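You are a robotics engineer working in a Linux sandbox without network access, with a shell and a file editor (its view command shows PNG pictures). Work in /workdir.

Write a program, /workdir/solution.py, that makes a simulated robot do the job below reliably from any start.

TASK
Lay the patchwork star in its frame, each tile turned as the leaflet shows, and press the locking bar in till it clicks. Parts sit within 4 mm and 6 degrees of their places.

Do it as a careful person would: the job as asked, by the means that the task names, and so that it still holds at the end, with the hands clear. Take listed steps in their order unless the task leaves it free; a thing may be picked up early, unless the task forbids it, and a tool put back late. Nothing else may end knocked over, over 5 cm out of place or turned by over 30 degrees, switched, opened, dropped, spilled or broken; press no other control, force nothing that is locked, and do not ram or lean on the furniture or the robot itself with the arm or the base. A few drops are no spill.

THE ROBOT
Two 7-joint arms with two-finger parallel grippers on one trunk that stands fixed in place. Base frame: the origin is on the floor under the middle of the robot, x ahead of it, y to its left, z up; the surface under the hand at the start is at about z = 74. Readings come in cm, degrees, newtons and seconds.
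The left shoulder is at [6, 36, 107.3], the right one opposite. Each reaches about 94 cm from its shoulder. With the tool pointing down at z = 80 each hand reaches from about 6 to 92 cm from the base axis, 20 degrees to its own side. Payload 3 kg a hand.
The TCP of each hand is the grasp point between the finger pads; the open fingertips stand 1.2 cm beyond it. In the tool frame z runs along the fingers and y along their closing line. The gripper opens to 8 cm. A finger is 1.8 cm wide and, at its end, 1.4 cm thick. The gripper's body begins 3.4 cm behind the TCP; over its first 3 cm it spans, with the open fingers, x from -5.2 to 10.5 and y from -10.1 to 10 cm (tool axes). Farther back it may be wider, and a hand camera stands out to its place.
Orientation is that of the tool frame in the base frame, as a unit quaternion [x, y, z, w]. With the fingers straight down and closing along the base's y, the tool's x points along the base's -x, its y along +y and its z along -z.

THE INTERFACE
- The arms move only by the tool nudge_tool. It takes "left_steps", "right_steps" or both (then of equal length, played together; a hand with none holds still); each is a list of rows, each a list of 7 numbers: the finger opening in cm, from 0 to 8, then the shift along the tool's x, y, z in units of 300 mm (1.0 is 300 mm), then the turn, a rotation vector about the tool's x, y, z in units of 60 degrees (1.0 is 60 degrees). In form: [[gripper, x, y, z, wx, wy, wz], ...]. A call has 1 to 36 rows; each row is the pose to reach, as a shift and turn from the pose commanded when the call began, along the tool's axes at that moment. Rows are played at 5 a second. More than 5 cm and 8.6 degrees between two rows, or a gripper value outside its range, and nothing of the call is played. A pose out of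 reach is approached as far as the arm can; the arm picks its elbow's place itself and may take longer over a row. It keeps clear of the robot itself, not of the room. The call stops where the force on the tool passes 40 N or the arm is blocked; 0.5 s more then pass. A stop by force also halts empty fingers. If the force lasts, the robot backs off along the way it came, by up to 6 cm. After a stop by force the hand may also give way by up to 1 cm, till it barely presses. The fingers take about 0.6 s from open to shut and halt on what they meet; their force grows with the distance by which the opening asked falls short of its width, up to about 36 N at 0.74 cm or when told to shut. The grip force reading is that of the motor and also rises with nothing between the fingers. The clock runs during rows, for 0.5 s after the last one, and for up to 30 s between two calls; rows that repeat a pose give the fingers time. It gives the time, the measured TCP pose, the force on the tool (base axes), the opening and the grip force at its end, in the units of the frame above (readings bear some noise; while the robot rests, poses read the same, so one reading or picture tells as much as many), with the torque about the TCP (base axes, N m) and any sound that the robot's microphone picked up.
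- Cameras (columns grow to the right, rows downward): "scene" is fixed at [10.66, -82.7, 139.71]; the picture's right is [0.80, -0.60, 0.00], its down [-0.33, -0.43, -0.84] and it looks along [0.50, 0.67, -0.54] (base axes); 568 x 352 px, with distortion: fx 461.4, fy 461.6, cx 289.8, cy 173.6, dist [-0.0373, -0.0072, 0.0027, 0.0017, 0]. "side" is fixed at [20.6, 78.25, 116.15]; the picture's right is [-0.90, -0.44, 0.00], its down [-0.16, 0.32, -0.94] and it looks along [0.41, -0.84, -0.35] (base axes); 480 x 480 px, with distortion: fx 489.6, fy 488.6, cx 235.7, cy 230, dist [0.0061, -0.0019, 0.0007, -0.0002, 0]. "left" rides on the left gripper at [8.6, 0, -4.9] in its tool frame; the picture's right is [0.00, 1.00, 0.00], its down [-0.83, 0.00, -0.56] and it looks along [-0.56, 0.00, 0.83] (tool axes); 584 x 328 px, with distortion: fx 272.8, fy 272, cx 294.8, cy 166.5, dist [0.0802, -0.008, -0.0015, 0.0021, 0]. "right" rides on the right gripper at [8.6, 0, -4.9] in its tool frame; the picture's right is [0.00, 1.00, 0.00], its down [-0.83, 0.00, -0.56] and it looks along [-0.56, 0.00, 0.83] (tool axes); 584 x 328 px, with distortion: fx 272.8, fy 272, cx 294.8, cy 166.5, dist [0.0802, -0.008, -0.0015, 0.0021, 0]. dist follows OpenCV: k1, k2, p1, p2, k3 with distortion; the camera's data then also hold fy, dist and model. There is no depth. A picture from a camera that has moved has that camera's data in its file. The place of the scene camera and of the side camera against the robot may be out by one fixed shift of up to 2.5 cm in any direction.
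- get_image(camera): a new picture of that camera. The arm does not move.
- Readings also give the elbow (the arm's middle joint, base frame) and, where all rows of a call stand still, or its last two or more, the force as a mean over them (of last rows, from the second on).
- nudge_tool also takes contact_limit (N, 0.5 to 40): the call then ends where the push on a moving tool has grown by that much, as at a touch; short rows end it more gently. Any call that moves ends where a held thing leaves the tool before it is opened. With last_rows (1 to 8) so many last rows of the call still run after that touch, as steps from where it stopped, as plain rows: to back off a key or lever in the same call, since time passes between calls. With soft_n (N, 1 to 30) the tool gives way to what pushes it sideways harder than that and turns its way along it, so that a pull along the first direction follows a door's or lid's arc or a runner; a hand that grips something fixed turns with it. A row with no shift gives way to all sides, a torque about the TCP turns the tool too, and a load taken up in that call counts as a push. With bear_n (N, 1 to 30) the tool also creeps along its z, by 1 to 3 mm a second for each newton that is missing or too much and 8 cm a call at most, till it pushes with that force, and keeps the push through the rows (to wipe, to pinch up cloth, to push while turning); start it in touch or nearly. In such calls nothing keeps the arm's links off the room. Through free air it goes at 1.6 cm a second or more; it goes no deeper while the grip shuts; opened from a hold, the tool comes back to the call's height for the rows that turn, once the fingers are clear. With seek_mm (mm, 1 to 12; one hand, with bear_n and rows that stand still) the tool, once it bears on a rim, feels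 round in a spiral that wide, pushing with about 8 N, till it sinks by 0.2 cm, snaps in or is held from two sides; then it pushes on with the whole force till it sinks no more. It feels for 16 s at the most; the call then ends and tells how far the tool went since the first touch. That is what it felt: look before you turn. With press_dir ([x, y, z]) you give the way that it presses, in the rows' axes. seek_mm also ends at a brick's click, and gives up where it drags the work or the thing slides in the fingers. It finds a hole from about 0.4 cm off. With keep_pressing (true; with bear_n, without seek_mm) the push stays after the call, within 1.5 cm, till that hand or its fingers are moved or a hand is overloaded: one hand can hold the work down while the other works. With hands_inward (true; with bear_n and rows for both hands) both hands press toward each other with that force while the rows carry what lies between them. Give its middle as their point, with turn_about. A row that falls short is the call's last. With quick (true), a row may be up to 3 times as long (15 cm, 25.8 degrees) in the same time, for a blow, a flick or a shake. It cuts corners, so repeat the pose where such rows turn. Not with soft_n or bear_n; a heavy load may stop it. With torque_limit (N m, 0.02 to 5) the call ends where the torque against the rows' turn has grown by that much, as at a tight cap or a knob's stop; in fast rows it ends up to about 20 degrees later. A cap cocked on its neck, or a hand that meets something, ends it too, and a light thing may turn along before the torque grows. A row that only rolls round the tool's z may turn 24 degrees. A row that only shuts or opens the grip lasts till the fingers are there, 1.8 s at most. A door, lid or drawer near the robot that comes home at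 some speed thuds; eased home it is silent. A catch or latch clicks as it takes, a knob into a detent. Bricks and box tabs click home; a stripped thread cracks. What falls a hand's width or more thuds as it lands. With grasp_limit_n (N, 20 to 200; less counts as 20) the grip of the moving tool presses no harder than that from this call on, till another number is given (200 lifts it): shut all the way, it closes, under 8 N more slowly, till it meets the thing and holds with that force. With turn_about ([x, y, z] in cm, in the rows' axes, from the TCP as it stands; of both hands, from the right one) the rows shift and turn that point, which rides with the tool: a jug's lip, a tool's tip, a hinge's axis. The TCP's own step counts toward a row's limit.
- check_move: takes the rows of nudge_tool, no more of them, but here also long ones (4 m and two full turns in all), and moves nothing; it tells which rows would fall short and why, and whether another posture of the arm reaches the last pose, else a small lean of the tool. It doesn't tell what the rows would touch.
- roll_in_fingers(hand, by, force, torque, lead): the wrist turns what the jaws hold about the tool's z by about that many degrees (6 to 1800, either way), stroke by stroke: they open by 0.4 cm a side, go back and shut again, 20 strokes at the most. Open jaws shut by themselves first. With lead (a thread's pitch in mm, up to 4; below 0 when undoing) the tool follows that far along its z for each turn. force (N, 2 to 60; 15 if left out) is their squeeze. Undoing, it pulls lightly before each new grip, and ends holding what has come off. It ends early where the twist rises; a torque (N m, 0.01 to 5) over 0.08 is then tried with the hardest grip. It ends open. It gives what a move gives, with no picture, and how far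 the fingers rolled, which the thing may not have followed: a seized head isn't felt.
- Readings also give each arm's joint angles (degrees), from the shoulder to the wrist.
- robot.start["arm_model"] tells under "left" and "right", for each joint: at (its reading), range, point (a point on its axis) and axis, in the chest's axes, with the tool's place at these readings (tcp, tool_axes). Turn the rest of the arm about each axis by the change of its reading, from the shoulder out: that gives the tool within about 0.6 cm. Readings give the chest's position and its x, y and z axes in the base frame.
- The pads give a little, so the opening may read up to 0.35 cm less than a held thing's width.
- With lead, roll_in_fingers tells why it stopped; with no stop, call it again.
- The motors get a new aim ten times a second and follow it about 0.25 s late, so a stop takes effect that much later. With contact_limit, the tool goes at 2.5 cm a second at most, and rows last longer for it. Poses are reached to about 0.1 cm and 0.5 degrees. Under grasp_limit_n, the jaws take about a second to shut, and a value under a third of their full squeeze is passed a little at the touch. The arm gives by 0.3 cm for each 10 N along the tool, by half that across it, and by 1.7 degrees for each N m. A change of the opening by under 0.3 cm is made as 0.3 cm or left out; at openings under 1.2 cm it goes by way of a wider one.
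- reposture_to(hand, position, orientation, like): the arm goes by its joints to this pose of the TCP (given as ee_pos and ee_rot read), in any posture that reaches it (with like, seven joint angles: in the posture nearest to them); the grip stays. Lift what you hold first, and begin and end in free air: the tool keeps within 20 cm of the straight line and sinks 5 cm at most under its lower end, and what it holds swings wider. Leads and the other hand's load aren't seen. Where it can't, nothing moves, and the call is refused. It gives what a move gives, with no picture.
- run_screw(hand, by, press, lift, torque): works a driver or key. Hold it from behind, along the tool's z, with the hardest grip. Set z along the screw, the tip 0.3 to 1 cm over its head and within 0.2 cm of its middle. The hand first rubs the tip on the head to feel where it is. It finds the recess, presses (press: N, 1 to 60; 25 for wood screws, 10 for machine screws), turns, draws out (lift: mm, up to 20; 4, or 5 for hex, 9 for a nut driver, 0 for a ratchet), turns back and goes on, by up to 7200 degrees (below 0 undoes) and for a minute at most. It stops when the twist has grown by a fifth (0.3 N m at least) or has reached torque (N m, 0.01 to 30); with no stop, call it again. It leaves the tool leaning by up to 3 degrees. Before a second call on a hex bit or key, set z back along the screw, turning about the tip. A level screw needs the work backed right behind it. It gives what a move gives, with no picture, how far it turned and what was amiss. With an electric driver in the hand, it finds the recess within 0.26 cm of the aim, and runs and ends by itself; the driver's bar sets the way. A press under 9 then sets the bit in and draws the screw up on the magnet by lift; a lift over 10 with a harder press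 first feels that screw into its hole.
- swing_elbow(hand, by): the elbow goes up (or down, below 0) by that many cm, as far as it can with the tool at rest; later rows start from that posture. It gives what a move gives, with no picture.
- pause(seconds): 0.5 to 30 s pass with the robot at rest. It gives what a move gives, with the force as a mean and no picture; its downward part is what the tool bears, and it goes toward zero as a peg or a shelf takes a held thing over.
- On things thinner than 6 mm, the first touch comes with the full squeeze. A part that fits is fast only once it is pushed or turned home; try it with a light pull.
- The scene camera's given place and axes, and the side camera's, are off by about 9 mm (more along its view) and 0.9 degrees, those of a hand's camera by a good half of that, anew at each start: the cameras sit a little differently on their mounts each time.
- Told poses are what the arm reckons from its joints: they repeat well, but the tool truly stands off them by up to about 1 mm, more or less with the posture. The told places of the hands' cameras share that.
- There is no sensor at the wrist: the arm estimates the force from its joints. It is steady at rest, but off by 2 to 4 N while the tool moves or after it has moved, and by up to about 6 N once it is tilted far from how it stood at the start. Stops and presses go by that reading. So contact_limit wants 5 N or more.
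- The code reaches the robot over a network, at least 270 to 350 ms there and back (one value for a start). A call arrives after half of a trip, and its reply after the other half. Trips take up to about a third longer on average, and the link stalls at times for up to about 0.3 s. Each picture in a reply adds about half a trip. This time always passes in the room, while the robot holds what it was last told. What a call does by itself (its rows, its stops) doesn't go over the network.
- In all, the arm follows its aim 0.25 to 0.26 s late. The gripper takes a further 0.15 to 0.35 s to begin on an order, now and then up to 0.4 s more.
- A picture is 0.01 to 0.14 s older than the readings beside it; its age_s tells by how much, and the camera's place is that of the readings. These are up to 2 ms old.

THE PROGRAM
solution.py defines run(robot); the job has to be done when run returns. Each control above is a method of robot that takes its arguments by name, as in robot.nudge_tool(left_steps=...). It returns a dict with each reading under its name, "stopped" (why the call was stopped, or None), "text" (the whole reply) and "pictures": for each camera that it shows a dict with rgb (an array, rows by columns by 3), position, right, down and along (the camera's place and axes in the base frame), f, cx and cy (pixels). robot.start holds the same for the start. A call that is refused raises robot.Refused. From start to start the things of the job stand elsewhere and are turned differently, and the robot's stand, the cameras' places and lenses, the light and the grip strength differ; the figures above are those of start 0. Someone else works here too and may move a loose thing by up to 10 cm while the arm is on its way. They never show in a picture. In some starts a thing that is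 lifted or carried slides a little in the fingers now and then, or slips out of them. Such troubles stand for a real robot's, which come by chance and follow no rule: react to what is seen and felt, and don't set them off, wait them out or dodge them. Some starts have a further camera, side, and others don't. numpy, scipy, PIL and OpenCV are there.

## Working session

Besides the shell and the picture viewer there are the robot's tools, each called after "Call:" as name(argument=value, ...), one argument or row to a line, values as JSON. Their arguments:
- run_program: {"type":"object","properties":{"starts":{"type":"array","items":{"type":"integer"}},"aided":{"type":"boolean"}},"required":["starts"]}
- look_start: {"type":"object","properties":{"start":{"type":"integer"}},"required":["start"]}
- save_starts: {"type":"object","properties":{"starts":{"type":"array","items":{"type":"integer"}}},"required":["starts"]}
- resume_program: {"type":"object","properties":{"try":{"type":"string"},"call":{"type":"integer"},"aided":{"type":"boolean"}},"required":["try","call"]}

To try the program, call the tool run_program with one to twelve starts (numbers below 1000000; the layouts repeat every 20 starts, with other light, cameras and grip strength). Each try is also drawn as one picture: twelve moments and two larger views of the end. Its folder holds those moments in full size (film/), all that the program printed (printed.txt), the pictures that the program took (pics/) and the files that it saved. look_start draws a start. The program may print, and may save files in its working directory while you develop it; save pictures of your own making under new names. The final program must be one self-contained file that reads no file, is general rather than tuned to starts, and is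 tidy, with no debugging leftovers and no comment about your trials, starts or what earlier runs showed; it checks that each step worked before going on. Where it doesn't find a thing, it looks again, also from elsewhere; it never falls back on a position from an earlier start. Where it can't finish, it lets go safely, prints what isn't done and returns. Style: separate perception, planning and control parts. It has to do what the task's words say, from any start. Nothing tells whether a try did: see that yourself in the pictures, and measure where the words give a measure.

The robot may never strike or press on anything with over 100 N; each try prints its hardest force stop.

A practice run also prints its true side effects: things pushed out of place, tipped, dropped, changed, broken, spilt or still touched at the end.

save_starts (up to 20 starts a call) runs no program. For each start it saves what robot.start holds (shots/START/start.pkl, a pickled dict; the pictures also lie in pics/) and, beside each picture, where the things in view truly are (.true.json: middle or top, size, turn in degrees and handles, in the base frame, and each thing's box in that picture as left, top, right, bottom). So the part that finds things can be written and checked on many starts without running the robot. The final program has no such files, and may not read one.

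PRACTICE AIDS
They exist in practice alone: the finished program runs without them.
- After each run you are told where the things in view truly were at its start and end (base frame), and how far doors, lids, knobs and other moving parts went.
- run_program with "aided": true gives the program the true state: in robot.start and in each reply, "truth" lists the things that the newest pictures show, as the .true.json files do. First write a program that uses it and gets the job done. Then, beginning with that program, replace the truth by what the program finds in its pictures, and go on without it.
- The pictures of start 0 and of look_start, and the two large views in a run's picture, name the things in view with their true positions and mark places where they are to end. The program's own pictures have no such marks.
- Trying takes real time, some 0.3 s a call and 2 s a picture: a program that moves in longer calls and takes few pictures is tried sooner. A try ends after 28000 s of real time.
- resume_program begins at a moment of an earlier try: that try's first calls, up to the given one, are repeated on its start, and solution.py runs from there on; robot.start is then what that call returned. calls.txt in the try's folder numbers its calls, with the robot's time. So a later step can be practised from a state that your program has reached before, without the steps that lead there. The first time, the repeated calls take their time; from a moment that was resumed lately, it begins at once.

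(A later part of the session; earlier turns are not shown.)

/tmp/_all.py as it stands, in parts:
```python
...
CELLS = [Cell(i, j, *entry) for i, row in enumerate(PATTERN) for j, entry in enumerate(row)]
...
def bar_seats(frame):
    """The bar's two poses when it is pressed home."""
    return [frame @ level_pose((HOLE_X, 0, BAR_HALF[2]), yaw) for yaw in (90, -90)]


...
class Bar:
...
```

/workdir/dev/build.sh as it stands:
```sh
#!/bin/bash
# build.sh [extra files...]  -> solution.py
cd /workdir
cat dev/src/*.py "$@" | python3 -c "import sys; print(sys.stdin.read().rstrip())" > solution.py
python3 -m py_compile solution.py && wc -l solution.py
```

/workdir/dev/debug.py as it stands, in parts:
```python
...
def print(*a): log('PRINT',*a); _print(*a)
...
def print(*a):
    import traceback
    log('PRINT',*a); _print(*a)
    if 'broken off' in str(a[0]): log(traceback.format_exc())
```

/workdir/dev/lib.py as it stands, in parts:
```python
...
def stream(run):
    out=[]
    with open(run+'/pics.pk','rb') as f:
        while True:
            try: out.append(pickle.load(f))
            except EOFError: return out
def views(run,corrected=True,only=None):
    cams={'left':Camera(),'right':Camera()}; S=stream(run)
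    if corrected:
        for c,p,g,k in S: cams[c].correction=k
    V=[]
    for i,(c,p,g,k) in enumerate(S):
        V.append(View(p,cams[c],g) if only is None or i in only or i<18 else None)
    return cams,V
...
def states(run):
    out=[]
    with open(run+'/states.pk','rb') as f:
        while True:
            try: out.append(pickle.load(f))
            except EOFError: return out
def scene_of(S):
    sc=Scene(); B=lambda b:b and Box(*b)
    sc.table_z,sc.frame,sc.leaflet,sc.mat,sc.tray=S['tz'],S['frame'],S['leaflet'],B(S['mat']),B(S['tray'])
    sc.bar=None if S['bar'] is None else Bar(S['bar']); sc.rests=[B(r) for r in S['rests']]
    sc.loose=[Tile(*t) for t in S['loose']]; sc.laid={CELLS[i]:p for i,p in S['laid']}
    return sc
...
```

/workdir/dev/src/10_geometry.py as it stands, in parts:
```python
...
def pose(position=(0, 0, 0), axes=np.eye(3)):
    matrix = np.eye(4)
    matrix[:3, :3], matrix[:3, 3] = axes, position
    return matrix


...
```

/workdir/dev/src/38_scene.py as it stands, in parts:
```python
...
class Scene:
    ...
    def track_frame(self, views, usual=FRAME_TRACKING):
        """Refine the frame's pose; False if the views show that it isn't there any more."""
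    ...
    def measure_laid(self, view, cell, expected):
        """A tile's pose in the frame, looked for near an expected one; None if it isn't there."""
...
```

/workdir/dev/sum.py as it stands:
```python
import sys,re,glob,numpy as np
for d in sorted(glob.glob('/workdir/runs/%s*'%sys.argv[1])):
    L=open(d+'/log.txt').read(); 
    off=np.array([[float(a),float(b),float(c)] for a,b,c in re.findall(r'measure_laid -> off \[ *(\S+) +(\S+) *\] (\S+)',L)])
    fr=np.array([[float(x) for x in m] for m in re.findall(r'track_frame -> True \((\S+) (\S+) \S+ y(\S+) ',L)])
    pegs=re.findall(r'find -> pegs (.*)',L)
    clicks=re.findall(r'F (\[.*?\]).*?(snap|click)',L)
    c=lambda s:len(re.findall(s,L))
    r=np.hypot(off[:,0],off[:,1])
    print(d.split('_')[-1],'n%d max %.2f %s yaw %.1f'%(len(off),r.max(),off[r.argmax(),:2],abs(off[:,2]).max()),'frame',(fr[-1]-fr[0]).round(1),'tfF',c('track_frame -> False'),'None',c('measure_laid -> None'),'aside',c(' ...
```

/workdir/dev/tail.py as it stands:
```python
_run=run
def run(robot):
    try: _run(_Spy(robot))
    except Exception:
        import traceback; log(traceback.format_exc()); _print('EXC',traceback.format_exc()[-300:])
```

```bash
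cd /workdir; ls runs/019_start21 | head -20; cat > dev/t27.py <<'EOF'
exec(open('/workdir/dev/lib.py').read())
for run in sorted(glob.glob('/workdir/runs/%s*'%sys.argv[1])):
    n=len(stream(run)); cams,V=views(run,only=[n-1]); v=V[n-1]; sc=scene_of(states(run)[-1][2]); sc.loose=[]; sc.bar=Bar(bar_seats(sc.frame)[0])
    if len(sc.laid)<16: continue
    sc.track_frame([v]); off=[]
    for c in CELLS:
        p=sc.measure_laid(v,c,c.pose()); off.append((np.nan,)*2 if p is None else (p-c.pose())[:2,3])
    off=np.array(off); r=np.hypot(*off.T); k=np.nanargmax(r)
    print(run[-7:],np.isnan(r).sum(),'max %.2f'%r[k],k,off[k],'last',off[15],'row4 x',off[12:,0],flush=True)
EOF
python3 dev/t27.py 019
```

```text
calls.txt
film
film.png
log.txt
pics
pics.pk
printed.txt
solution.py
states.pk
start20 0 max 0.26 11 [-0.06  0.25] last [0.02 0.19] row4 x [0.06 0.06 0.14 0.02]
start21 0 max 0.29 7 [0.15 0.24] last [ 0.22 -0.03] row4 x [0.12 0.07 0.21 0.22]
start22 0 max 0.26 15 [0.   0.26] last [0.   0.26] row4 x [0.07 0.18 0.15 0.  ]
start24 0 max 0.25 15 [0.04 0.25] last [0.04 0.25] row4 x [0.16 0.2  0.22 0.04]
start25 0 max 0.25 14 [ 0.24 -0.07] last [ 0.21 -0.03] row4 x [0.2  0.2  0.24 0.21]
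start26 0 max 0.29 13 [0.28 0.05] last [0.21 0.16] row4 x [0.24 0.28 0.27 0.21]
start27 0 max 0.31 15 [0.15 0.27] last [0.15 0.27] row4 x [0.09 0.16 0.19 0.15]
start28 0 max 0.26 14 [0.17 0.2 ] last [0.03 0.25] row4 x [0.1  0.15 0.17 0.03]
start30 0 max 0.25 13 [0.17 0.19] last [0.13 0.01] row4 x [0.11 0.17 0.14 0.13]
```

```bash
cd /workdir; dev/build.sh dev/debug.py dev/tail.py; cp solution.py dev/good022.py; rm -rf runs/020_start39/pics runs/00[2-5]*/pics
```

```text
2736 solution.py
```

Call:
run_program(
  starts=[23,29,31,32,33,34,35,36,37,38,59,48],
)

```text
start 23: the program ran to its end; ended at 930 s after 533 calls; force stops 0; side effects: none; picture: runs/022_start23/film.png
truly, at the start (base frame, cm): plain tile middle [51.8, 25.5, 75.7], turned 83.0 degrees; star point tile middle [75.8, 25.0, 75.9], turned 51.0 degrees; star point tile middle [74.8, -25.3, 75.9], turned 63.0 degrees; plain tile middle [51.4, 16.5, 75.6], turned -20.0 degrees; star point tile middle [83.8, 27.2, 75.6], turned 139.0 degrees; pinwheel tile middle [52.4, -21.7, 75.9], turned -65.0 degrees; pinwheel tile middle [63.4, 37.6, 75.9], turned -111.0 degrees; star point tile middle [78.5, -18.0, 75.9], turned -100.0 degrees; star point tile middle [78.2, 42.9, 75.9], turned 81.0 degrees; pinwheel tile middle [70.4, 16.9, 75.9], turned 33.0 degrees; pinwheel tile middle [67.1, -32.0, 75.9], turned -176.0 degrees; star point tile middle [66.0, -14.3, 75.9], turned 83.0 degrees; plain tile middle [81.7, -32.5, 75.9], turned -178.0 degrees; star point tile middle [70.9, 40.2, 75.9], turned -142.0 degrees; star point tile middle [65.1, -23.0, 75.9], turned -116.0 degrees; plain tile middle [56.5, -12.8, 75.9], turned 93.0 degrees
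truly, at the end (base frame, cm): plain tile middle [60.7, -5.6, 76.7], turned -180.0 degrees; star point tile middle [69.6, -5.6, 76.7], turned 0.0 degrees; star point tile middle [65.2, -5.7, 76.7], turned 90.0 degrees; plain tile middle [74.0, -5.6, 76.7], turned 90.0 degrees; star point tile middle [60.7, -1.2, 76.7], turned -90.0 degrees; pinwheel tile middle [69.6, -1.2, 76.7], turned -1.0 degrees; pinwheel tile middle [65.2, -1.2, 76.7], turned -91.0 degrees; star point tile middle [60.8, 3.2, 76.7], turned 0.0 degrees; star point tile middle [69.5, 7.7, 76.7], turned -90.0 degrees; pinwheel tile middle [69.6, 3.3, 76.7], turned 90.0 degrees; pinwheel tile middle [65.2, 3.3, 76.7], turned -180.0 degrees; star point tile middle [74.0, 3.3, 76.7], turned 90.0 degrees; plain tile middle [60.7, 7.6, 76.7], turned -90.0 degrees; star point tile middle [74.0, -1.1, 76.7], turned 179.0 degrees; star point tile middle [65.1, 7.7, 76.7], turned -180.0 degrees; plain tile middle [73.9, 7.7, 76.7], turned 90.0 degrees
The star is laid and the bar has clicked home.

start 29: the program ran to its end; ended at 1142 s after 639 calls; force stops 0; side effects: none; picture: runs/022_start29/film.png
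truly, at the start (base frame, cm): plain tile middle [50.6, -14.9, 75.5], turned 171.0 degrees; star point tile middle [66.7, 13.8, 75.9], turned -28.0 degrees; star point tile middle [65.7, -34.7, 75.9], turned 18.0 degrees; plain tile middle [58.4, 19.0, 75.9], turned 148.0 degrees; star point tile middle [69.1, 32.7, 75.9], turned -112.0 degrees; pinwheel tile middle [58.4, -40.9, 75.9], turned -57.0 degrees; pinwheel tile middle [78.7, 33.8, 75.9], turned 180.0 degrees; star point tile middle [75.9, -25.9, 75.9], turned -4.0 degrees; star point tile middle [84.8, 22.7, 75.4], turned -7.0 degrees; pinwheel tile middle [76.2, 15.3, 75.9], turned 126.0 degrees; pinwheel tile middle [65.9, -43.1, 75.9], turned -78.0 degrees; star point tile middle [67.2, -25.9, 75.9], turned 175.0 degrees; plain tile middle [82.8, -34.5, 75.8], turned -119.0 degrees; star point tile middle [65.5, 6.5, 75.9], turned -9.0 degrees; star point tile middle [75.2, -32.5, 75.9], turned 82.0 degrees; plain tile middle [56.1, -26.2, 75.9], turned 83.0 degrees
truly, at the end (base frame, cm): plain tile middle [73.0, -2.5, 76.7], turned -88.0 degrees; star point tile middle [68.6, -2.7, 76.7], turned -88.0 degrees; star point tile middle [69.1, -16.0, 76.7], turned 2.0 degrees; plain tile middle [59.8, -3.0, 76.7], turned -178.0 degrees; star point tile middle [60.0, -7.4, 76.7], turned 2.0 degrees; pinwheel tile middle [68.8, -7.1, 76.7], turned 92.0 degrees; pinwheel tile middle [69.0, -11.5, 76.7], turned 2.0 degrees; star point tile middle [64.7, -16.1, 76.7], turned 92.0 degrees; star point tile middle [60.2, -11.8, 76.7], turned -88.0 degrees; pinwheel tile middle [64.4, -7.2, 76.7], turned -178.0 degrees; pinwheel tile middle [64.6, -11.6, 76.7], turned -88.0 degrees; star point tile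 middle [73.4, -11.4, 76.7], turned -178.0 degrees; plain tile middle [60.3, -16.2, 76.7], turned -88.0 degrees; star point tile middle [73.2, -6.9, 76.7], turned 93.0 degrees; star point tile middle [64.2, -2.8, 76.7], turned -178.0 degrees; plain tile middle [73.5, -15.8, 76.7], turned 92.0 degrees
The star is laid and the bar has clicked home.

start 31: the program ran to its end; ended at 983 s after 573 calls; force stops 0; side effects: none; picture: runs/022_start31/film.png
truly, at the start (base frame, cm): plain tile middle [63.8, 30.6, 75.9], turned -73.0 degrees; star point tile middle [84.9, 41.8, 75.9], turned 81.0 degrees; star point tile middle [84.7, -32.3, 75.9], turned -121.0 degrees; plain tile middle [55.1, 20.2, 75.5], turned -40.0 degrees; star point tile middle [70.8, 22.4, 75.9], turned 78.0 degrees; pinwheel tile middle [55.1, -16.6, 75.4], turned 78.0 degrees; pinwheel tile middle [77.7, 34.4, 75.9], turned 71.0 degrees; star point tile middle [82.5, -17.8, 75.9], turned -92.0 degrees; star point tile middle [81.7, 22.7, 75.9], turned -84.0 degrees; pinwheel tile middle [89.0, 34.8, 75.5], turned 67.0 degrees; pinwheel tile middle [76.0, -32.8, 75.9], turned -32.0 degrees; star point tile middle [72.2, -15.9, 75.9], turned 175.0 degrees; plain tile middle [84.8, -24.6, 75.9], turned 111.0 degrees; star point tile middle [72.1, 41.0, 75.9], turned 95.0 degrees; star point tile middle [72.4, -23.9, 75.9], turned 3.0 degrees; plain tile middle [60.5, -34.4, 75.9], turned 66.0 degrees
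truly, at the end (base frame, cm): plain tile middle [79.0, 7.8, 76.7], turned 0.0 degrees; star point tile middle [65.7, 3.4, 76.7], turned 0.0 degrees; star point tile middle [70.2, 7.8, 76.7], turned -180.0 degrees; plain tile middle [65.6, 7.8, 76.7], turned 90.0 degrees; star point tile middle [79.0, 3.3, 76.7], turned 89.0 degrees; pinwheel tile middle [74.6, -1.2, 76.7], turned 0.0 degrees; pinwheel tile middle [70.1, 3.4, 76.7], turned -180.0 degrees; star point tile middle [74.6, -5.7, 76.7], turned 0.0 degrees; star point tile middle [65.6, -1.0, 76.7], turned -90.0 degrees; pinwheel tile middle [70.1, -1.0, 76.7], turned -90.0 degrees; pinwheel tile middle [74.5, 3.2, 76.7], turned 90.0 degrees; star point tile middle [79.0, -1.2, 76.7], turned -180.0 degrees; plain tile middle [65.7, -5.7, 76.7], turned -180.0 degrees; star point tile middle [70.1, -5.5, 76.7], turned 90.0 degrees; star point tile middle [74.6, 7.6, 76.7], turned -90.0 degrees; plain tile middle [79.0, -5.6, 76.7], turned 90.0 degrees
the pinwheel tile of row 3, place 3: the tile was not where it had been seen
The star is laid and the bar has clicked home.

start 32: the program ran to its end; ended at 3821 s after 2529 calls; force stops 5, the hardest at 52 N; side effects: none; picture: runs/022_start32/film.png
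truly, at the start (base frame, cm): plain tile middle [52.7, -15.2, 75.9], turned 0.0 degrees; star point tile middle [73.5, 7.1, 75.9], turned -87.0 degrees; star point tile middle [78.7, -43.9, 75.9], turned 151.0 degrees; plain tile middle [50.8, -4.9, 75.5], turned 10.0 degrees; star point tile middle [67.0, 16.1, 75.9], turned 3.0 degrees; pinwheel tile middle [59.8, -25.0, 75.9], turned 34.0 degrees; pinwheel tile middle [68.8, 30.4, 75.9], turned 147.0 degrees; star point tile middle [77.9, -25.3, 75.9], turned -36.0 degrees; star point tile middle [83.8, 18.6, 75.6], turned 142.0 degrees; pinwheel tile middle [74.4, 16.9, 75.9], turned -116.0 degrees; pinwheel tile middle [67.1, -42.0, 75.9], turned -176.0 degrees; star point tile middle [67.2, -25.9, 75.9], turned 175.0 degrees; plain tile middle [75.9, -33.8, 75.9], turned -178.0 degrees; star point tile middle [84.6, 26.3, 75.5], turned -46.0 degrees; star point tile middle [67.4, -33.9, 75.9], turned 3.0 degrees; plain tile middle [58.0, -40.8, 75.9], turned 160.0 degrees
truly, at the end (base frame, cm): plain tile middle [72.6, -10.4, 76.7], turned 29.0 degrees; star point tile middle [73.6, 7.1, 75.9], turned -87.0 degrees; star point tile middle [78.8, -43.9, 75.9], turned 151.0 degrees; plain tile middle [83.1, -18.9, 75.7], turned 161.0 degrees; star point tile middle [67.1, 16.1, 75.9], turned 3.0 degrees; pinwheel tile middle [59.9, -25.0, 75.9], turned 34.0 degrees; pinwheel tile middle [68.9, 30.4, 75.9], turned 147.0 degrees; star point tile middle [79.2, -16.6, 77.0], turned -27.0 degrees; star point tile middle [84.1, 18.6, 75.5], turned 143.0 degrees; pinwheel tile middle [74.5, 16.9, 75.9], turned -116.0 degrees; pinwheel tile middle [67.2, -42.0, 75.9], turned -176.0 degrees; star point tile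 middle [67.3, -25.9, 75.9], turned 175.0 degrees; plain tile middle [71.1, -17.9, 77.6], turned -160.0 degrees; star point tile middle [84.8, 26.3, 75.4], turned -47.0 degrees; star point tile middle [61.1, -34.0, 75.9], turned 5.0 degrees; plain tile middle [74.7, -55.3, 74.9], turned 159.0 degrees
 1, place 1: the tile slipped out of the fingers
the plain tile of row 1, place 1: the tile was not where it had been seen
the plain tile of row 1, place 1: the tile was not where it had been seen
the plain tile of row 1, place 1: the tile slipped out of the fingers
the plain tile of row 1, place 1: the tile slipped out of the fingers
the plain tile of row 1, place 1: the fingers didn't get hold of the tile
the plain tile of row 1, place 1: the tile was not where it had been seen
the plain tile of row 1, place 1: the tile slipped out of the fingers
the plain tile of row 1, place 1: the tile was not where it had been seen
the plain tile of row 1, place 1: the tile was not where it had been seen
the plain tile of row 1, place 1: the tile was not where it had been seen
the plain tile of row 1, place 1: seen from near, the grip had no room
the plain tile of row 1, place 1: the tile was not where it had been seen
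the plain tile of row 1, place 1: the tile was not where it had been seen
the plain tile of row 1, place 1: the tile was not where it had been seen
the plain tile of row 1, place 1: the tile was not where it had been seen
the plain tile of row 1, place 1: the tile was not where it had been seen
the plain tile of row 1, place 1: the tile was not where it had been seen
the plain tile of row 1, place 1: the fingers didn't get hold of the tile
the plain tile of row 1, place 1: the tile was not where it had been seen
the plain tile of row 1, place 1: the tile slipped out of the fingers
the plain tile of row 1, place 1: the tile was not where it had been seen
Not done: the plain tile of row 1, place 1 is not in its place; the star tile of row 1, place 2 is not in its place; the star tile of row 1, place 3 is not in its place; the plain tile of row 1, place 4 is not in its place; the star tile of row 2, place 1 is not in its place; the pinwheel tile of row 2, place 2 is not in its place; the pinwheel tile of row 2, place 3 is not in its place; the star tile of row 2, place 4 is not in its place; the star tile of row 3, place 1 is not in its place; the pinwheel tile of row 3, place 2 is not in its place; the pinwheel tile of row 3, place 3 is not in its place; the star tile of row 3, place 4 is not in its place; the plain tile of row 4, place 1 is not in its place; the star tile of row 4, place 2 is not in its place; the star tile of row 4, place 3 is not in its place; the plain tile of row 4, place 4 is not in its place; the locking bar has not clicked home.

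start 33: the program ran to its end; ended at 1412 s after 723 calls; force stops 1, the hardest at 40 N; side effects: none; picture: runs/022_start33/film.png
truly, at the start (base frame, cm): plain tile middle [57.0, 31.9, 75.9], turned -166.0 degrees; star point tile middle [64.5, 13.4, 75.9], turned -65.0 degrees; star point tile middle [75.7, -36.7, 75.9], turned -94.0 degrees; plain tile middle [49.7, 13.8, 75.4], turned 129.0 degrees; star point tile middle [67.0, 21.1, 75.9], turned 3.0 degrees; pinwheel tile middle [60.3, -31.8, 75.9], turned -47.0 degrees; pinwheel tile middle [83.6, 35.5, 75.6], turned -111.0 degrees; star point tile middle [75.9, -20.9, 75.9], turned -4.0 degrees; star point tile middle [77.6, 23.1, 75.9], turned 9.0 degrees; pinwheel tile middle [75.6, 13.1, 75.9], turned -176.0 degrees; pinwheel tile middle [66.0, -47.8, 75.7], turned -162.0 degrees; star point tile middle [68.4, -19.0, 75.9], turned -95.0 degrees; plain tile middle [81.9, -29.5, 75.9], turned 152.0 degrees; star point tile middle [67.0, 30.2, 75.9], turned -36.0 degrees; star point tile middle [69.3, -27.2, 75.9], turned 39.0 degrees; plain tile middle [49.5, -18.5, 74.9], turned -173.0 degrees
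truly, at the end (base frame, cm): plain tile middle [67.3, -7.5, 76.7], turned 95.0 degrees; star point tile middle [80.0, -1.9, 76.7], turned -175.0 degrees; star point tile middle [66.8, -3.1, 76.7], turned -85.0 degrees; plain tile middle [80.4, -6.2, 76.7], turned -175.0 degrees; star point tile middle [79.6, 2.5, 76.7], turned 95.0 degrees; pinwheel tile middle [75.6, -2.5, 76.7], turned 5.0 degrees; pinwheel tile middle [71.2, -2.7, 76.7], turned -85.0 degrees; star point tile middle [71.7, -7.3, 76.7], turned 95.0 degrees; star point tile middle [74.8, 6.5, 76.7], turned -85.0 degrees; pinwheel tile middle [75.2, 2.1, 76.7], turned 95.0 degrees; pinwheel tile middle [70.8, 1.7, 76.7], turned -175.0 degrees; star point tile middle [76.1, -6.9, 76.7], turned 5.0 degrees; plain tile middle [66.0, 5.7, 76.7], turned -175.0 degrees; star point tile middle [66.4, 1.3, 76.7], turned 5.0 degrees; star point tile middle [70.4, 6.1, 76.7], turned -175.0 degrees; plain tile middle [79.2, 6.9, 76.7], turned 95.0 degrees
the locking bar: the pegs didn't find their holes
The star is laid and the bar has clicked home.

start 34: the program ran to its end; ended at 1032 s after 579 calls; force stops 0; side effects: none; picture: runs/022_start34/film.png
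truly, at the start (base frame, cm): plain tile middle [45.8, 23.9, 75.5], turned -175.0 degrees; star point tile middle [57.9, 29.0, 75.9], turned -15.0 degrees; star point tile middle [78.4, -37.4, 75.6], turned 172.0 degrees; plain tile middle [46.4, -1.5, 75.6], turned 108.0 degrees; star point tile middle [66.3, 17.6, 75.9], turned 171.0 degrees; pinwheel tile middle [50.5, -28.3, 75.9], turned 156.0 degrees; pinwheel tile middle [66.7, 37.1, 75.9], turned 12.0 degrees; star point tile middle [72.7, -18.7, 75.9], turned -23.0 degrees; star point tile middle [74.7, 20.7, 75.9], turned 9.0 degrees; pinwheel tile middle [59.2, 37.0, 75.9], turned -16.0 degrees; pinwheel tile middle [69.1, -27.2, 75.9], turned 92.0 degrees; star point tile middle [61.4, -20.1, 75.9], turned -167.0 degrees; plain tile middle [69.2, -37.0, 75.9], turned 128.0 degrees; star point tile middle [74.2, 29.1, 75.9], turned -107.0 degrees; star point tile middle [75.5, -29.2, 75.9], turned 3.0 degrees; plain tile middle [51.8, -19.7, 75.9], turned 55.0 degrees
truly, at the end (base frame, cm): plain tile middle [55.6, 2.8, 76.7], turned -90.0 degrees; star point tile middle [64.5, 2.8, 76.7], turned -90.0 degrees; star point tile middle [55.5, -6.0, 76.7], turned -90.0 degrees; plain tile middle [68.9, 2.8, 76.7], turned 0.0 degrees; star point tile middle [69.0, -6.0, 76.7], turned 180.0 degrees; pinwheel tile middle [64.6, -1.6, 76.7], turned 90.0 degrees; pinwheel tile middle [60.2, -1.6, 76.7], turned -180.0 degrees; star point tile middle [55.6, -1.6, 76.7], turned 0.0 degrees; star point tile middle [60.1, 2.8, 76.7], turned -180.0 degrees; pinwheel tile middle [64.6, -6.0, 76.7], turned 0.0 degrees; pinwheel tile middle [60.0, -6.0, 76.7], turned -90.0 degrees; star point tile middle [69.0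, -1.6, 76.7], turned 90.0 degrees; plain tile middle [55.5, -10.4, 76.7], turned 90.0 degrees; star point tile middle [64.5, -10.4, 76.7], turned 0.0 degrees; star point tile middle [60.0, -10.4, 76.7], turned 90.0 degrees; plain tile middle [68.9, -10.4, 76.7], turned 90.0 degrees
the star tile of row 1, place 2: the tile was not where it had been seen
The star is laid and the bar has clicked home.

start 35: the program ran to its end; ended at 1203 s after 638 calls; force stops 0; side effects: none; picture: runs/022_start35/film.png
truly, at the start (base frame, cm): plain tile middle [45.0, -13.5, 75.5], turned 127.0 degrees; star point tile middle [72.7, 11.3, 75.9], turned -92.0 degrees; star point tile middle [78.3, -44.3, 75.6], turned 82.0 degrees; plain tile middle [56.3, 18.7, 75.9], turned -132.0 degrees; star point tile middle [71.3, 18.0, 75.9], turned -78.0 degrees; pinwheel tile middle [47.6, -25.0, 75.9], turned 4.0 degrees; pinwheel tile middle [78.7, 19.9, 75.5], turned 172.0 degrees; star point tile middle [72.7, -29.2, 75.9], turned -18.0 degrees; star point tile middle [66.0, 31.5, 75.9], turned 40.0 degrees; pinwheel tile middle [63.7, 14.9, 75.9], turned -81.0 degrees; pinwheel tile middle [59.9, -40.9, 75.9], turned 85.0 degrees; star point tile middle [62.2, -25.9, 75.9], turned 175.0 degrees; plain tile middle [75.2, -51.4, 75.9], turned 93.0 degrees; star point tile middle [77.1, 28.3, 75.9], turned -115.0 degrees; star point tile middle [62.4, -33.9, 75.9], turned 3.0 degrees; plain tile middle [46.8, -34.0, 75.8], turned 37.0 degrees
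truly, at the end (base frame, cm): plain tile middle [68.5, -1.8, 76.7], turned 0.0 degrees; star point tile middle [68.5, -10.7, 76.7], turned 180.0 degrees; star point tile middle [55.3, -10.8, 76.7], turned -90.0 degrees; plain tile middle [68.5, -15.1, 76.7], turned -90.0 degrees; star point tile middle [64.1, -1.8, 76.7], turned -90.0 degrees; pinwheel tile middle [64.1, -6.3, 76.7], turned 90.0 degrees; pinwheel tile middle [59.7, -10.7, 76.7], turned -90.0 degrees; star point tile middle [59.7, -15.1, 76.7], turned 90.0 degrees; star point tile middle [64.1, -15.3, 76.7], turned 0.0 degrees; pinwheel tile middle [64.1, -10.7, 76.7], turned 0.0 degrees; pinwheel tile middle [59.7, -6.3, 76.7], turned 180.0 degrees; star point tile middle [59.7, -1.9, 76.7], turned -180.0 degrees; plain tile middle [55.3, -1.9, 76.7], turned 90.0 degrees; star point tile middle [68.5, -6.3, 76.7], turned 90.0 degrees; star point tile middle [55.3, -6.4, 76.7], turned 0.0 degrees; plain tile middle [55.3, -15.3, 76.7], turned 90.0 degrees
the star tile of row 4, place 2: the tile was not where it had been seen
the locking bar: it was not under the hand
The star is laid and the bar has clicked home.

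start 36: the program ran to its end; ended at 1125 s after 602 calls; force stops 0; side effects: none; picture: runs/022_start36/film.png
truly, at the start (base frame, cm): plain tile middle [56.3, -8.7, 75.6], turned -18.0 degrees; star point tile middle [73.4, 18.9, 75.9], turned 51.0 degrees; star point tile middle [75.6, -41.5, 75.9], turned -38.0 degrees; plain tile middle [56.0, 6.8, 75.6], turned 139.0 degrees; star point tile middle [81.2, 18.0, 75.9], turned -147.0 degrees; pinwheel tile middle [64.4, -34.4, 75.9], turned -164.0 degrees; pinwheel tile middle [77.0, 43.1, 75.9], turned -60.0 degrees; star point tile middle [80.9, -15.9, 75.9], turned -4.0 degrees; star point tile middle [80.6, 26.2, 75.9], turned -4.0 degrees; pinwheel tile middle [86.5, 42.2, 75.9], turned -111.0 degrees; pinwheel tile middle [72.1, -32.0, 75.9], turned -176.0 degrees; star point tile middle [72.2, -15.9, 75.9], turned 175.0 degrees; plain tile middle [79.2, -26.4, 75.9], turned -129.0 degrees; star point tile middle [77.6, 35.1, 75.9], turned 27.0 degrees; star point tile middle [72.4, -23.9, 75.9], turned 3.0 degrees; plain tile middle [58.7, 16.7, 75.9], turned -22.0 degrees
truly, at the end (base frame, cm): plain tile middle [78.6, 8.0, 76.7], turned -90.0 degrees; star point tile middle [78.5, 3.5, 76.7], turned 90.0 degrees; star point tile middle [65.2, 3.6, 76.7], turned 0.0 degrees; plain tile middle [78.5, -5.4, 76.7], turned 90.0 degrees; star point tile middle [74.2, 8.0, 76.7], turned -90.0 degrees; pinwheel tile middle [69.6, 3.7, 76.7], turned 180.0 degrees; pinwheel tile middle [74.1, 3.6, 76.7], turned 90.0 degrees; star point tile middle [65.2, -0.8, 76.7], turned -90.0 degrees; star point tile middle [69.7, -5.2, 76.7], turned 90.0 degrees; pinwheel tile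 middle [69.6, -0.7, 76.7], turned -90.0 degrees; pinwheel tile middle [74.1, -0.9, 76.7], turned -1.0 degrees; star point tile middle [78.5, -1.0, 76.7], turned 179.0 degrees; plain tile middle [65.3, -5.3, 76.7], turned -90.0 degrees; star point tile middle [69.8, 8.1, 76.7], turned 180.0 degrees; star point tile middle [74.1, -5.4, 76.7], turned 0.0 degrees; plain tile middle [65.4, 8.1, 76.7], turned 180.0 degrees
the pinwheel tile of row 3, place 3: seen from near, the grip had no room
the locking bar: it had to be drawn into the open first
The star is laid and the bar has clicked home.

start 37: the program ran to its end; ended at 1126 s after 623 calls; force stops 0; side effects: none; picture: runs/022_start37/film.png
truly, at the start (base frame, cm): plain tile middle [47.0, 10.4, 75.8], turned 159.0 degrees; star point tile middle [79.9, 32.3, 75.4], turned 159.0 degrees; star point tile middle [78.4, -39.3, 75.6], turned 90.0 degrees; plain tile middle [51.8, 18.4, 75.9], turned 23.0 degrees; star point tile middle [60.8, 35.7, 75.9], turned -123.0 degrees; pinwheel tile middle [52.3, -31.0, 75.9], turned 59.0 degrees; pinwheel tile middle [78.5, 22.8, 75.6], turned -142.0 degrees; star point tile middle [72.1, -22.1, 75.9], turned -26.0 degrees; star point tile middle [63.5, 13.2, 75.9], turned -7.0 degrees; pinwheel tile middle [60.1, 20.7, 75.9], turned -96.0 degrees; pinwheel tile middle [62.1, -37.0, 75.9], turned -176.0 degrees; star point tile middle [62.9, -18.8, 75.9], turned 57.0 degrees; plain tile middle [70.8, -39.3, 75.9], turned -171.0 degrees; star point tile middle [72.0, 37.6, 75.9], turned -108.0 degrees; star point tile middle [62.4, -28.9, 75.9], turned 3.0 degrees; plain tile middle [51.2, -39.1, 75.9], turned 60.0 degrees
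truly, at the end (base frame, cm): plain tile middle [69.1, -10.2, 76.7], turned -90.0 degrees; star point tile middle [55.6, -5.9, 76.7], turned -90.0 degrees; star point tile middle [55.6, -1.5, 76.7], turned 0.0 degrees; plain tile middle [68.9, 3.0, 76.7], turned -90.0 degrees; star point tile middle [64.5, 3.0, 76.7], turned -90.0 degrees; pinwheel tile middle [64.6, -5.8, 76.7], turned 0.0 degrees; pinwheel tile middle [60.1, -6.0, 76.7], turned -89.0 degrees; star point tile middle [60.1, -10.5, 76.7], turned 90.0 degrees; star point tile middle [69.0, -5.8, 76.7], turned -180.0 degrees; pinwheel tile middle [64.5, -1.4, 76.7], turned 90.0 degrees; pinwheel tile middle [60.0, -1.6, 76.7], turned -180.0 degrees; star point tile middle [69.0, -1.4, 76.7], turned 90.0 degrees; plain tile middle [55.6, 2.9, 76.7], turned -90.0 degrees; star point tile middle [64.6, -10.2, 76.7], turned 0.0 degrees; star point tile middle [60.0, 2.8, 76.7], turned 180.0 degrees; plain tile middle [55.7, -10.5, 76.7], turned 90.0 degrees
the star tile of row 4, place 3: seen from near, the grip had no room
the plain tile of row 4, place 4: the tile slipped out of the fingers
The star is laid and the bar has clicked home.

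start 38: the program ran to its end; ended at 1059 s after 584 calls; force stops 0; side effects: none; picture: runs/022_start38/film.png
truly, at the start (base frame, cm): plain tile middle [54.6, 36.1, 75.9], turned 110.0 degrees; star point tile middle [74.4, 41.1, 75.9], turned 140.0 degrees; star point tile middle [71.4, -23.2, 75.9], turned -89.0 degrees; plain tile middle [46.4, 31.1, 75.7], turned -17.0 degrees; star point tile middle [66.8, 43.5, 75.9], turned 72.0 degrees; pinwheel tile middle [55.4, -24.4, 75.9], turned -125.0 degrees; pinwheel tile middle [58.6, 43.0, 75.9], turned -96.0 degrees; star point tile middle [70.9, -15.9, 75.9], turned -4.0 degrees; star point tile middle [58.2, 18.9, 75.9], turned 152.0 degrees; pinwheel tile middle [78.8, 32.8, 75.5], turned 22.0 degrees; pinwheel tile middle [78.3, -32.0, 75.6], turned -178.0 degrees; star point tile middle [62.2, -15.9, 75.9], turned 175.0 degrees; plain tile middle [65.1, -23.7, 75.9], turned 90.0 degrees; star point tile middle [66.5, 20.8, 75.9], turned 98.0 degrees; star point tile middle [61.1, -33.8, 75.9], turned 11.0 degrees; plain tile middle [46.0, -26.6, 75.6], turned 66.0 degrees
truly, at the end (base frame, cm): plain tile middle [68.6, 8.3, 76.7], turned -1.0 degrees; star point tile middle [64.0, -4.9, 76.7], turned 0.0 degrees; star point tile middle [59.8, 8.4, 76.7], turned 179.0 degrees; plain tile middle [55.4, 8.4, 76.7], turned 89.0 degrees; star point tile middle [59.6, -4.9, 76.7], turned 90.0 degrees; pinwheel tile middle [64.1, 3.9, 76.7], turned 89.0 degrees; pinwheel tile middle [64.0, -0.5, 76.7], turned -1.0 degrees; star point tile middle [55.2, -0.4, 76.7], turned -91.0 degrees; star point tile middle [68.4, -0.5, 76.7], turned 179.0 degrees; pinwheel tile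 middle [59.6, -0.5, 76.7], turned -91.0 degrees; pinwheel tile middle [59.7, 4.0, 76.7], turned 179.0 degrees; star point tile middle [68.5, 3.9, 76.7], turned 89.0 degrees; plain tile middle [55.2, -4.9, 76.7], turned 180.0 degrees; star point tile middle [64.2, 8.4, 76.7], turned -91.0 degrees; star point tile middle [55.3, 4.0, 76.7], turned -1.0 degrees; plain tile middle [68.4, -4.9, 76.7], turned 180.0 degrees
The star is laid and the bar has clicked home.

start 59: the program ran to its end; ended at 1028 s after 602 calls; force stops 0; side effects: none; picture: runs/022_start59/film.png
truly, at the start (base frame, cm): plain tile middle [43.9, 24.3, 74.9], turned 147.0 degrees; star point tile middle [60.5, 17.2, 75.9], turned 178.0 degrees; star point tile middle [76.4, -33.1, 75.9], turned -84.0 degrees; plain tile middle [52.8, 34.3, 75.9], turned -30.0 degrees; star point tile middle [62.0, 26.1, 75.9], turned 3.0 degrees; pinwheel tile middle [52.4, -38.4, 75.9], turned -113.0 degrees; pinwheel tile middle [69.9, 17.3, 75.9], turned -87.0 degrees; star point tile middle [70.9, -15.9, 75.9], turned -4.0 degrees; star point tile middle [79.3, 31.2, 75.4], turned -99.0 degrees; pinwheel tile middle [68.6, 23.3, 75.9], turned 84.0 degrees; pinwheel tile middle [62.1, -32.0, 75.9], turned -176.0 degrees; star point tile middle [62.2, -15.9, 75.9], turned 175.0 degrees; plain tile middle [70.9, -23.8, 75.9], turned -178.0 degrees; star point tile middle [71.2, 32.2, 75.9], turned -61.0 degrees; star point tile middle [60.1, -24.5, 75.9], turned 69.0 degrees; plain tile middle [49.9, -16.3, 75.9], turned 174.0 degrees
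truly, at the end (base frame, cm): plain tile middle [68.2, -4.9, 76.7], turned -90.0 degrees; star point tile middle [68.3, 3.9, 76.7], turned 90.0 degrees; star point tile middle [59.5, 8.4, 76.7], turned 180.0 degrees; plain tile middle [55.0, -5.0, 76.7], turned -180.0 degrees; star point tile middle [63.9, 8.3, 76.7], turned -90.0 degrees; pinwheel tile middle [59.4, 4.0, 76.7], turned 180.0 degrees; pinwheel tile middle [59.4, -0.4, 76.7], turned -90.0 degrees; star point tile middle [59.4, -5.0, 76.7], turned 90.0 degrees; star point tile middle [55.0, -0.4, 76.7], turned -90.0 degrees; pinwheel tile middle [63.8, 3.9, 76.7], turned 90.0 degrees; pinwheel tile middle [63.8, -0.6, 76.7], turned 1.0 degrees; star point tile middle [68.3, -0.5, 76.7], turned 180.0 degrees; plain tile middle [55.1, 8.4, 76.7], turned -90.0 degrees; star point tile middle [55.0, 4.0, 76.7], turned 0.0 degrees; star point tile middle [63.8, -5.1, 76.7], turned 0.0 degrees; plain tile middle [68.3, 8.3, 76.7], turned -90.0 degrees
the star tile of row 4, place 3: seen from near, the grip had no room
The star is laid and the bar has clicked home.

start 48: the program ran to its end; ended at 937 s after 546 calls; force stops 0; side effects: none; picture: runs/022_start48/film.png
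truly, at the start (base frame, cm): plain tile middle [46.6, 14.8, 75.7], turned 134.0 degrees; star point tile middle [67.3, 22.3, 75.9], turned 111.0 degrees; star point tile middle [77.7, -43.1, 75.8], turned -117.0 degrees; plain tile middle [43.9, -6.6, 74.9], turned 26.0 degrees; star point tile middle [57.9, 22.2, 75.9], turned 143.0 degrees; pinwheel tile middle [47.7, -36.2, 75.9], turned -48.0 degrees; pinwheel tile middle [74.4, 38.0, 75.9], turned 82.0 degrees; star point tile middle [71.3, -22.1, 75.9], turned 99.0 degrees; star point tile middle [74.7, 24.6, 75.9], turned 143.0 degrees; pinwheel tile middle [61.1, 30.9, 75.9], turned -64.0 degrees; pinwheel tile middle [61.6, -37.8, 75.9], turned 5.0 degrees; star point tile middle [58.6, -20.3, 75.9], turned -115.0 degrees; plain tile middle [77.7, -32.8, 75.8], turned -110.0 degrees; star point tile middle [66.1, 37.8, 75.9], turned -172.0 degrees; star point tile middle [66.4, -28.9, 75.9], turned -99.0 degrees; plain tile middle [44.9, -17.6, 75.4], turned 34.0 degrees
truly, at the end (base frame, cm): plain tile middle [55.5, 2.7, 76.7], turned 1.0 degrees; star point tile middle [64.5, -10.4, 76.7], turned 1.0 degrees; star point tile middle [55.6, -1.7, 76.7], turned 1.0 degrees; plain tile middle [68.9, 2.9, 76.7], turned -90.0 degrees; star point tile middle [69.0, -6.0, 76.7], turned -179.0 degrees; pinwheel tile middle [60.0, -6.0, 76.7], turned -90.0 degrees; pinwheel tile middle [64.5, -1.6, 76.7], turned 90.0 degrees; star point tile middle [59.9, 2.8, 76.7], turned -179.0 degrees; star point tile middle [55.5, -6.1, 76.7], turned -89.0 degrees; pinwheel tile middle [64.5, -6.0, 76.7], turned 0.0 degrees; pinwheel tile middle [60.0, -1.6, 76.7], turned -179.0 degrees; star point tile middle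 [68.9, -1.5, 76.7], turned 90.0 degrees; plain tile middle [55.6, -10.5, 76.7], turned -90.0 degrees; star point tile middle [64.4, 2.8, 76.7], turned -90.0 degrees; star point tile middle [60.0, -10.5, 76.7], turned 90.0 degrees; plain tile middle [69.0, -10.4, 76.7], turned -89.0 degrees
the plain tile of row 4, place 4: seen from near, the grip had no room
The star is laid and the bar has clicked home.
```

```bash
cd /workdir && ls runs | tail -20 && python3 dev/sum.py 022; python3 dev/t27.py 022; wc -l dev/src/*
```

```text
019_start25
019_start26
019_start27
019_start28
019_start30
019_start39
020_start39
021_start39
022_start23
022_start29
022_start31
022_start32
022_start33
022_start34
022_start35
022_start36
022_start37
022_start38
022_start48
022_start59
start23 n16 max 0.38 [ 0.18 -0.33] yaw 0.7 frame [-0.1 -0.1  0.2] tfF 0 None 0 aside 1 drag 0 search 0 ins 1 rub 0 press 1 down 0 stops 0 thud 0 last [0.   0.01 0.09] [0.03 0.01 0.05]
start29 n18 max 0.29 [0.17 0.23] yaw 0.5 frame [-0.7 -0.4  1.8] tfF 1 None 1 aside 2 drag 0 search 1 ins 4 rub 0 press 1 down 0 stops 0 thud 0 last [-0.06  0.02 -0.06] [-0.05  0.02 -0.09]
start31 n16 max 0.35 [ 0.14 -0.32] yaw 0.4 frame [0.  0.2 0.1] tfF 0 None 0 aside 2 drag 0 search 0 ins 1 rub 0 press 1 down 0 stops 0 thud 0 last [0.05 0.01 0.08] [0.07 0.01 0.05]
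start23 0 max 0.29 13 [0.24 0.17] last [0.06 0.21] row4 x [0.14 0.24 0.15 0.06]
start29 0 max 0.30 11 [0.19 0.23] last [0.22 0.18] row4 x [0.15 0.17 0.24 0.22]
start31 0 max 0.24 4 [ 0.12 -0.21] last [ 0.11 -0.01] row4 x [0.03 0.06 0.05 0.11]
start33 0 max 0.33 15 [0.25 0.21] last [0.25 0.21] row4 x [0.25 0.25 0.25 0.25]
start34 0 max 0.29 7 [0.11 0.27] last [0.03 0.22] row4 x [0.1  0.06 0.1  0.03]
start35 0 max 0.27 14 [ 0.25 -0.09] last [ 0.23 -0.04] row4 x [0.21 0.22 0.25 0.23]
start36 0 max 0.24 12 [0.24 0.03] last [0.22 0.05] row4 x [0.24 0.09 0.18 0.22]
start37 0 max 0.28 7 [0.1  0.26] last [0.1  0.07] row4 x [0.1  0.09 0.13 0.1 ]
start38 0 max 0.25 14 [ 0.25 -0.01] last [0.24 0.06] row4 x [0.23 0.25 0.25 0.24]
start48 0 max 0.31 7 [0.11 0.29] last [0.08 0.21] row4 x [0.07 0.08 0.12 0.08]
start59 8 max 0.18 3 [0.04 0.18] last [nan nan] row4 x [nan nan nan nan]
   155 dev/src/10_geometry.py
    94 dev/src/20_things.py
   389 dev/src/30_views.py
   172 dev/src/32_tiles.py
   126 dev/src/34_frame.py
   136 dev/src/36_bar.py
    70 dev/src/37_calibration.py
   236 dev/src/38_scene.py
    82 dev/src/50_reach.py
   257 dev/src/52_tiles_plan.py
   135 dev/src/54_bar_plan.py
   115 dev/src/70_arm.py
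   184 dev/src/72_workplace.py
   252 dev/src/74_tile_layer.py
   227 dev/src/76_bar_fitter.py
    17 dev/src/90_run.py
  2647 totalTraceback (most recent call last):
  File "/workdir/dev/sum.py", line 9, in <module>
    r=np.hypot(off[:,0],off[:,1])
               ~~~^^^^^
IndexError: too many indices for array: array is 1-dimensional, but 2 were indexed
```

```bash
cd /workdir && ls runs/022_start32 | head; cat dev/bl.sh; dev/bl.sh 022_start32 | head -120
```

```text
calls.txt
film
film.png
log.txt
pics
pics.pk
printed.txt
solution.py
states.pk
#!/bin/bash
# bl.sh RUN [from-regex]: condensed log
sed -n "/${2:-^lock}/,\$p" /workdir/runs/$1/log.txt | grep  "^[a-zA-Z]\|stopped\|snap\|thud\|File\| pic " | grep -v "^track\|^press\|^search\|^$" | sed 's/q7 [-0-9/]* //; s/stopped in row [0-9]* ([a-z]* hand)//; s/; the comm.*//; s/^  #[0-9]* pic \([0-9]*\) .*/p\1/' | awk '/^p[0-9]/{printf "%s ",$0;next}{print}' | cut -c1-200
```

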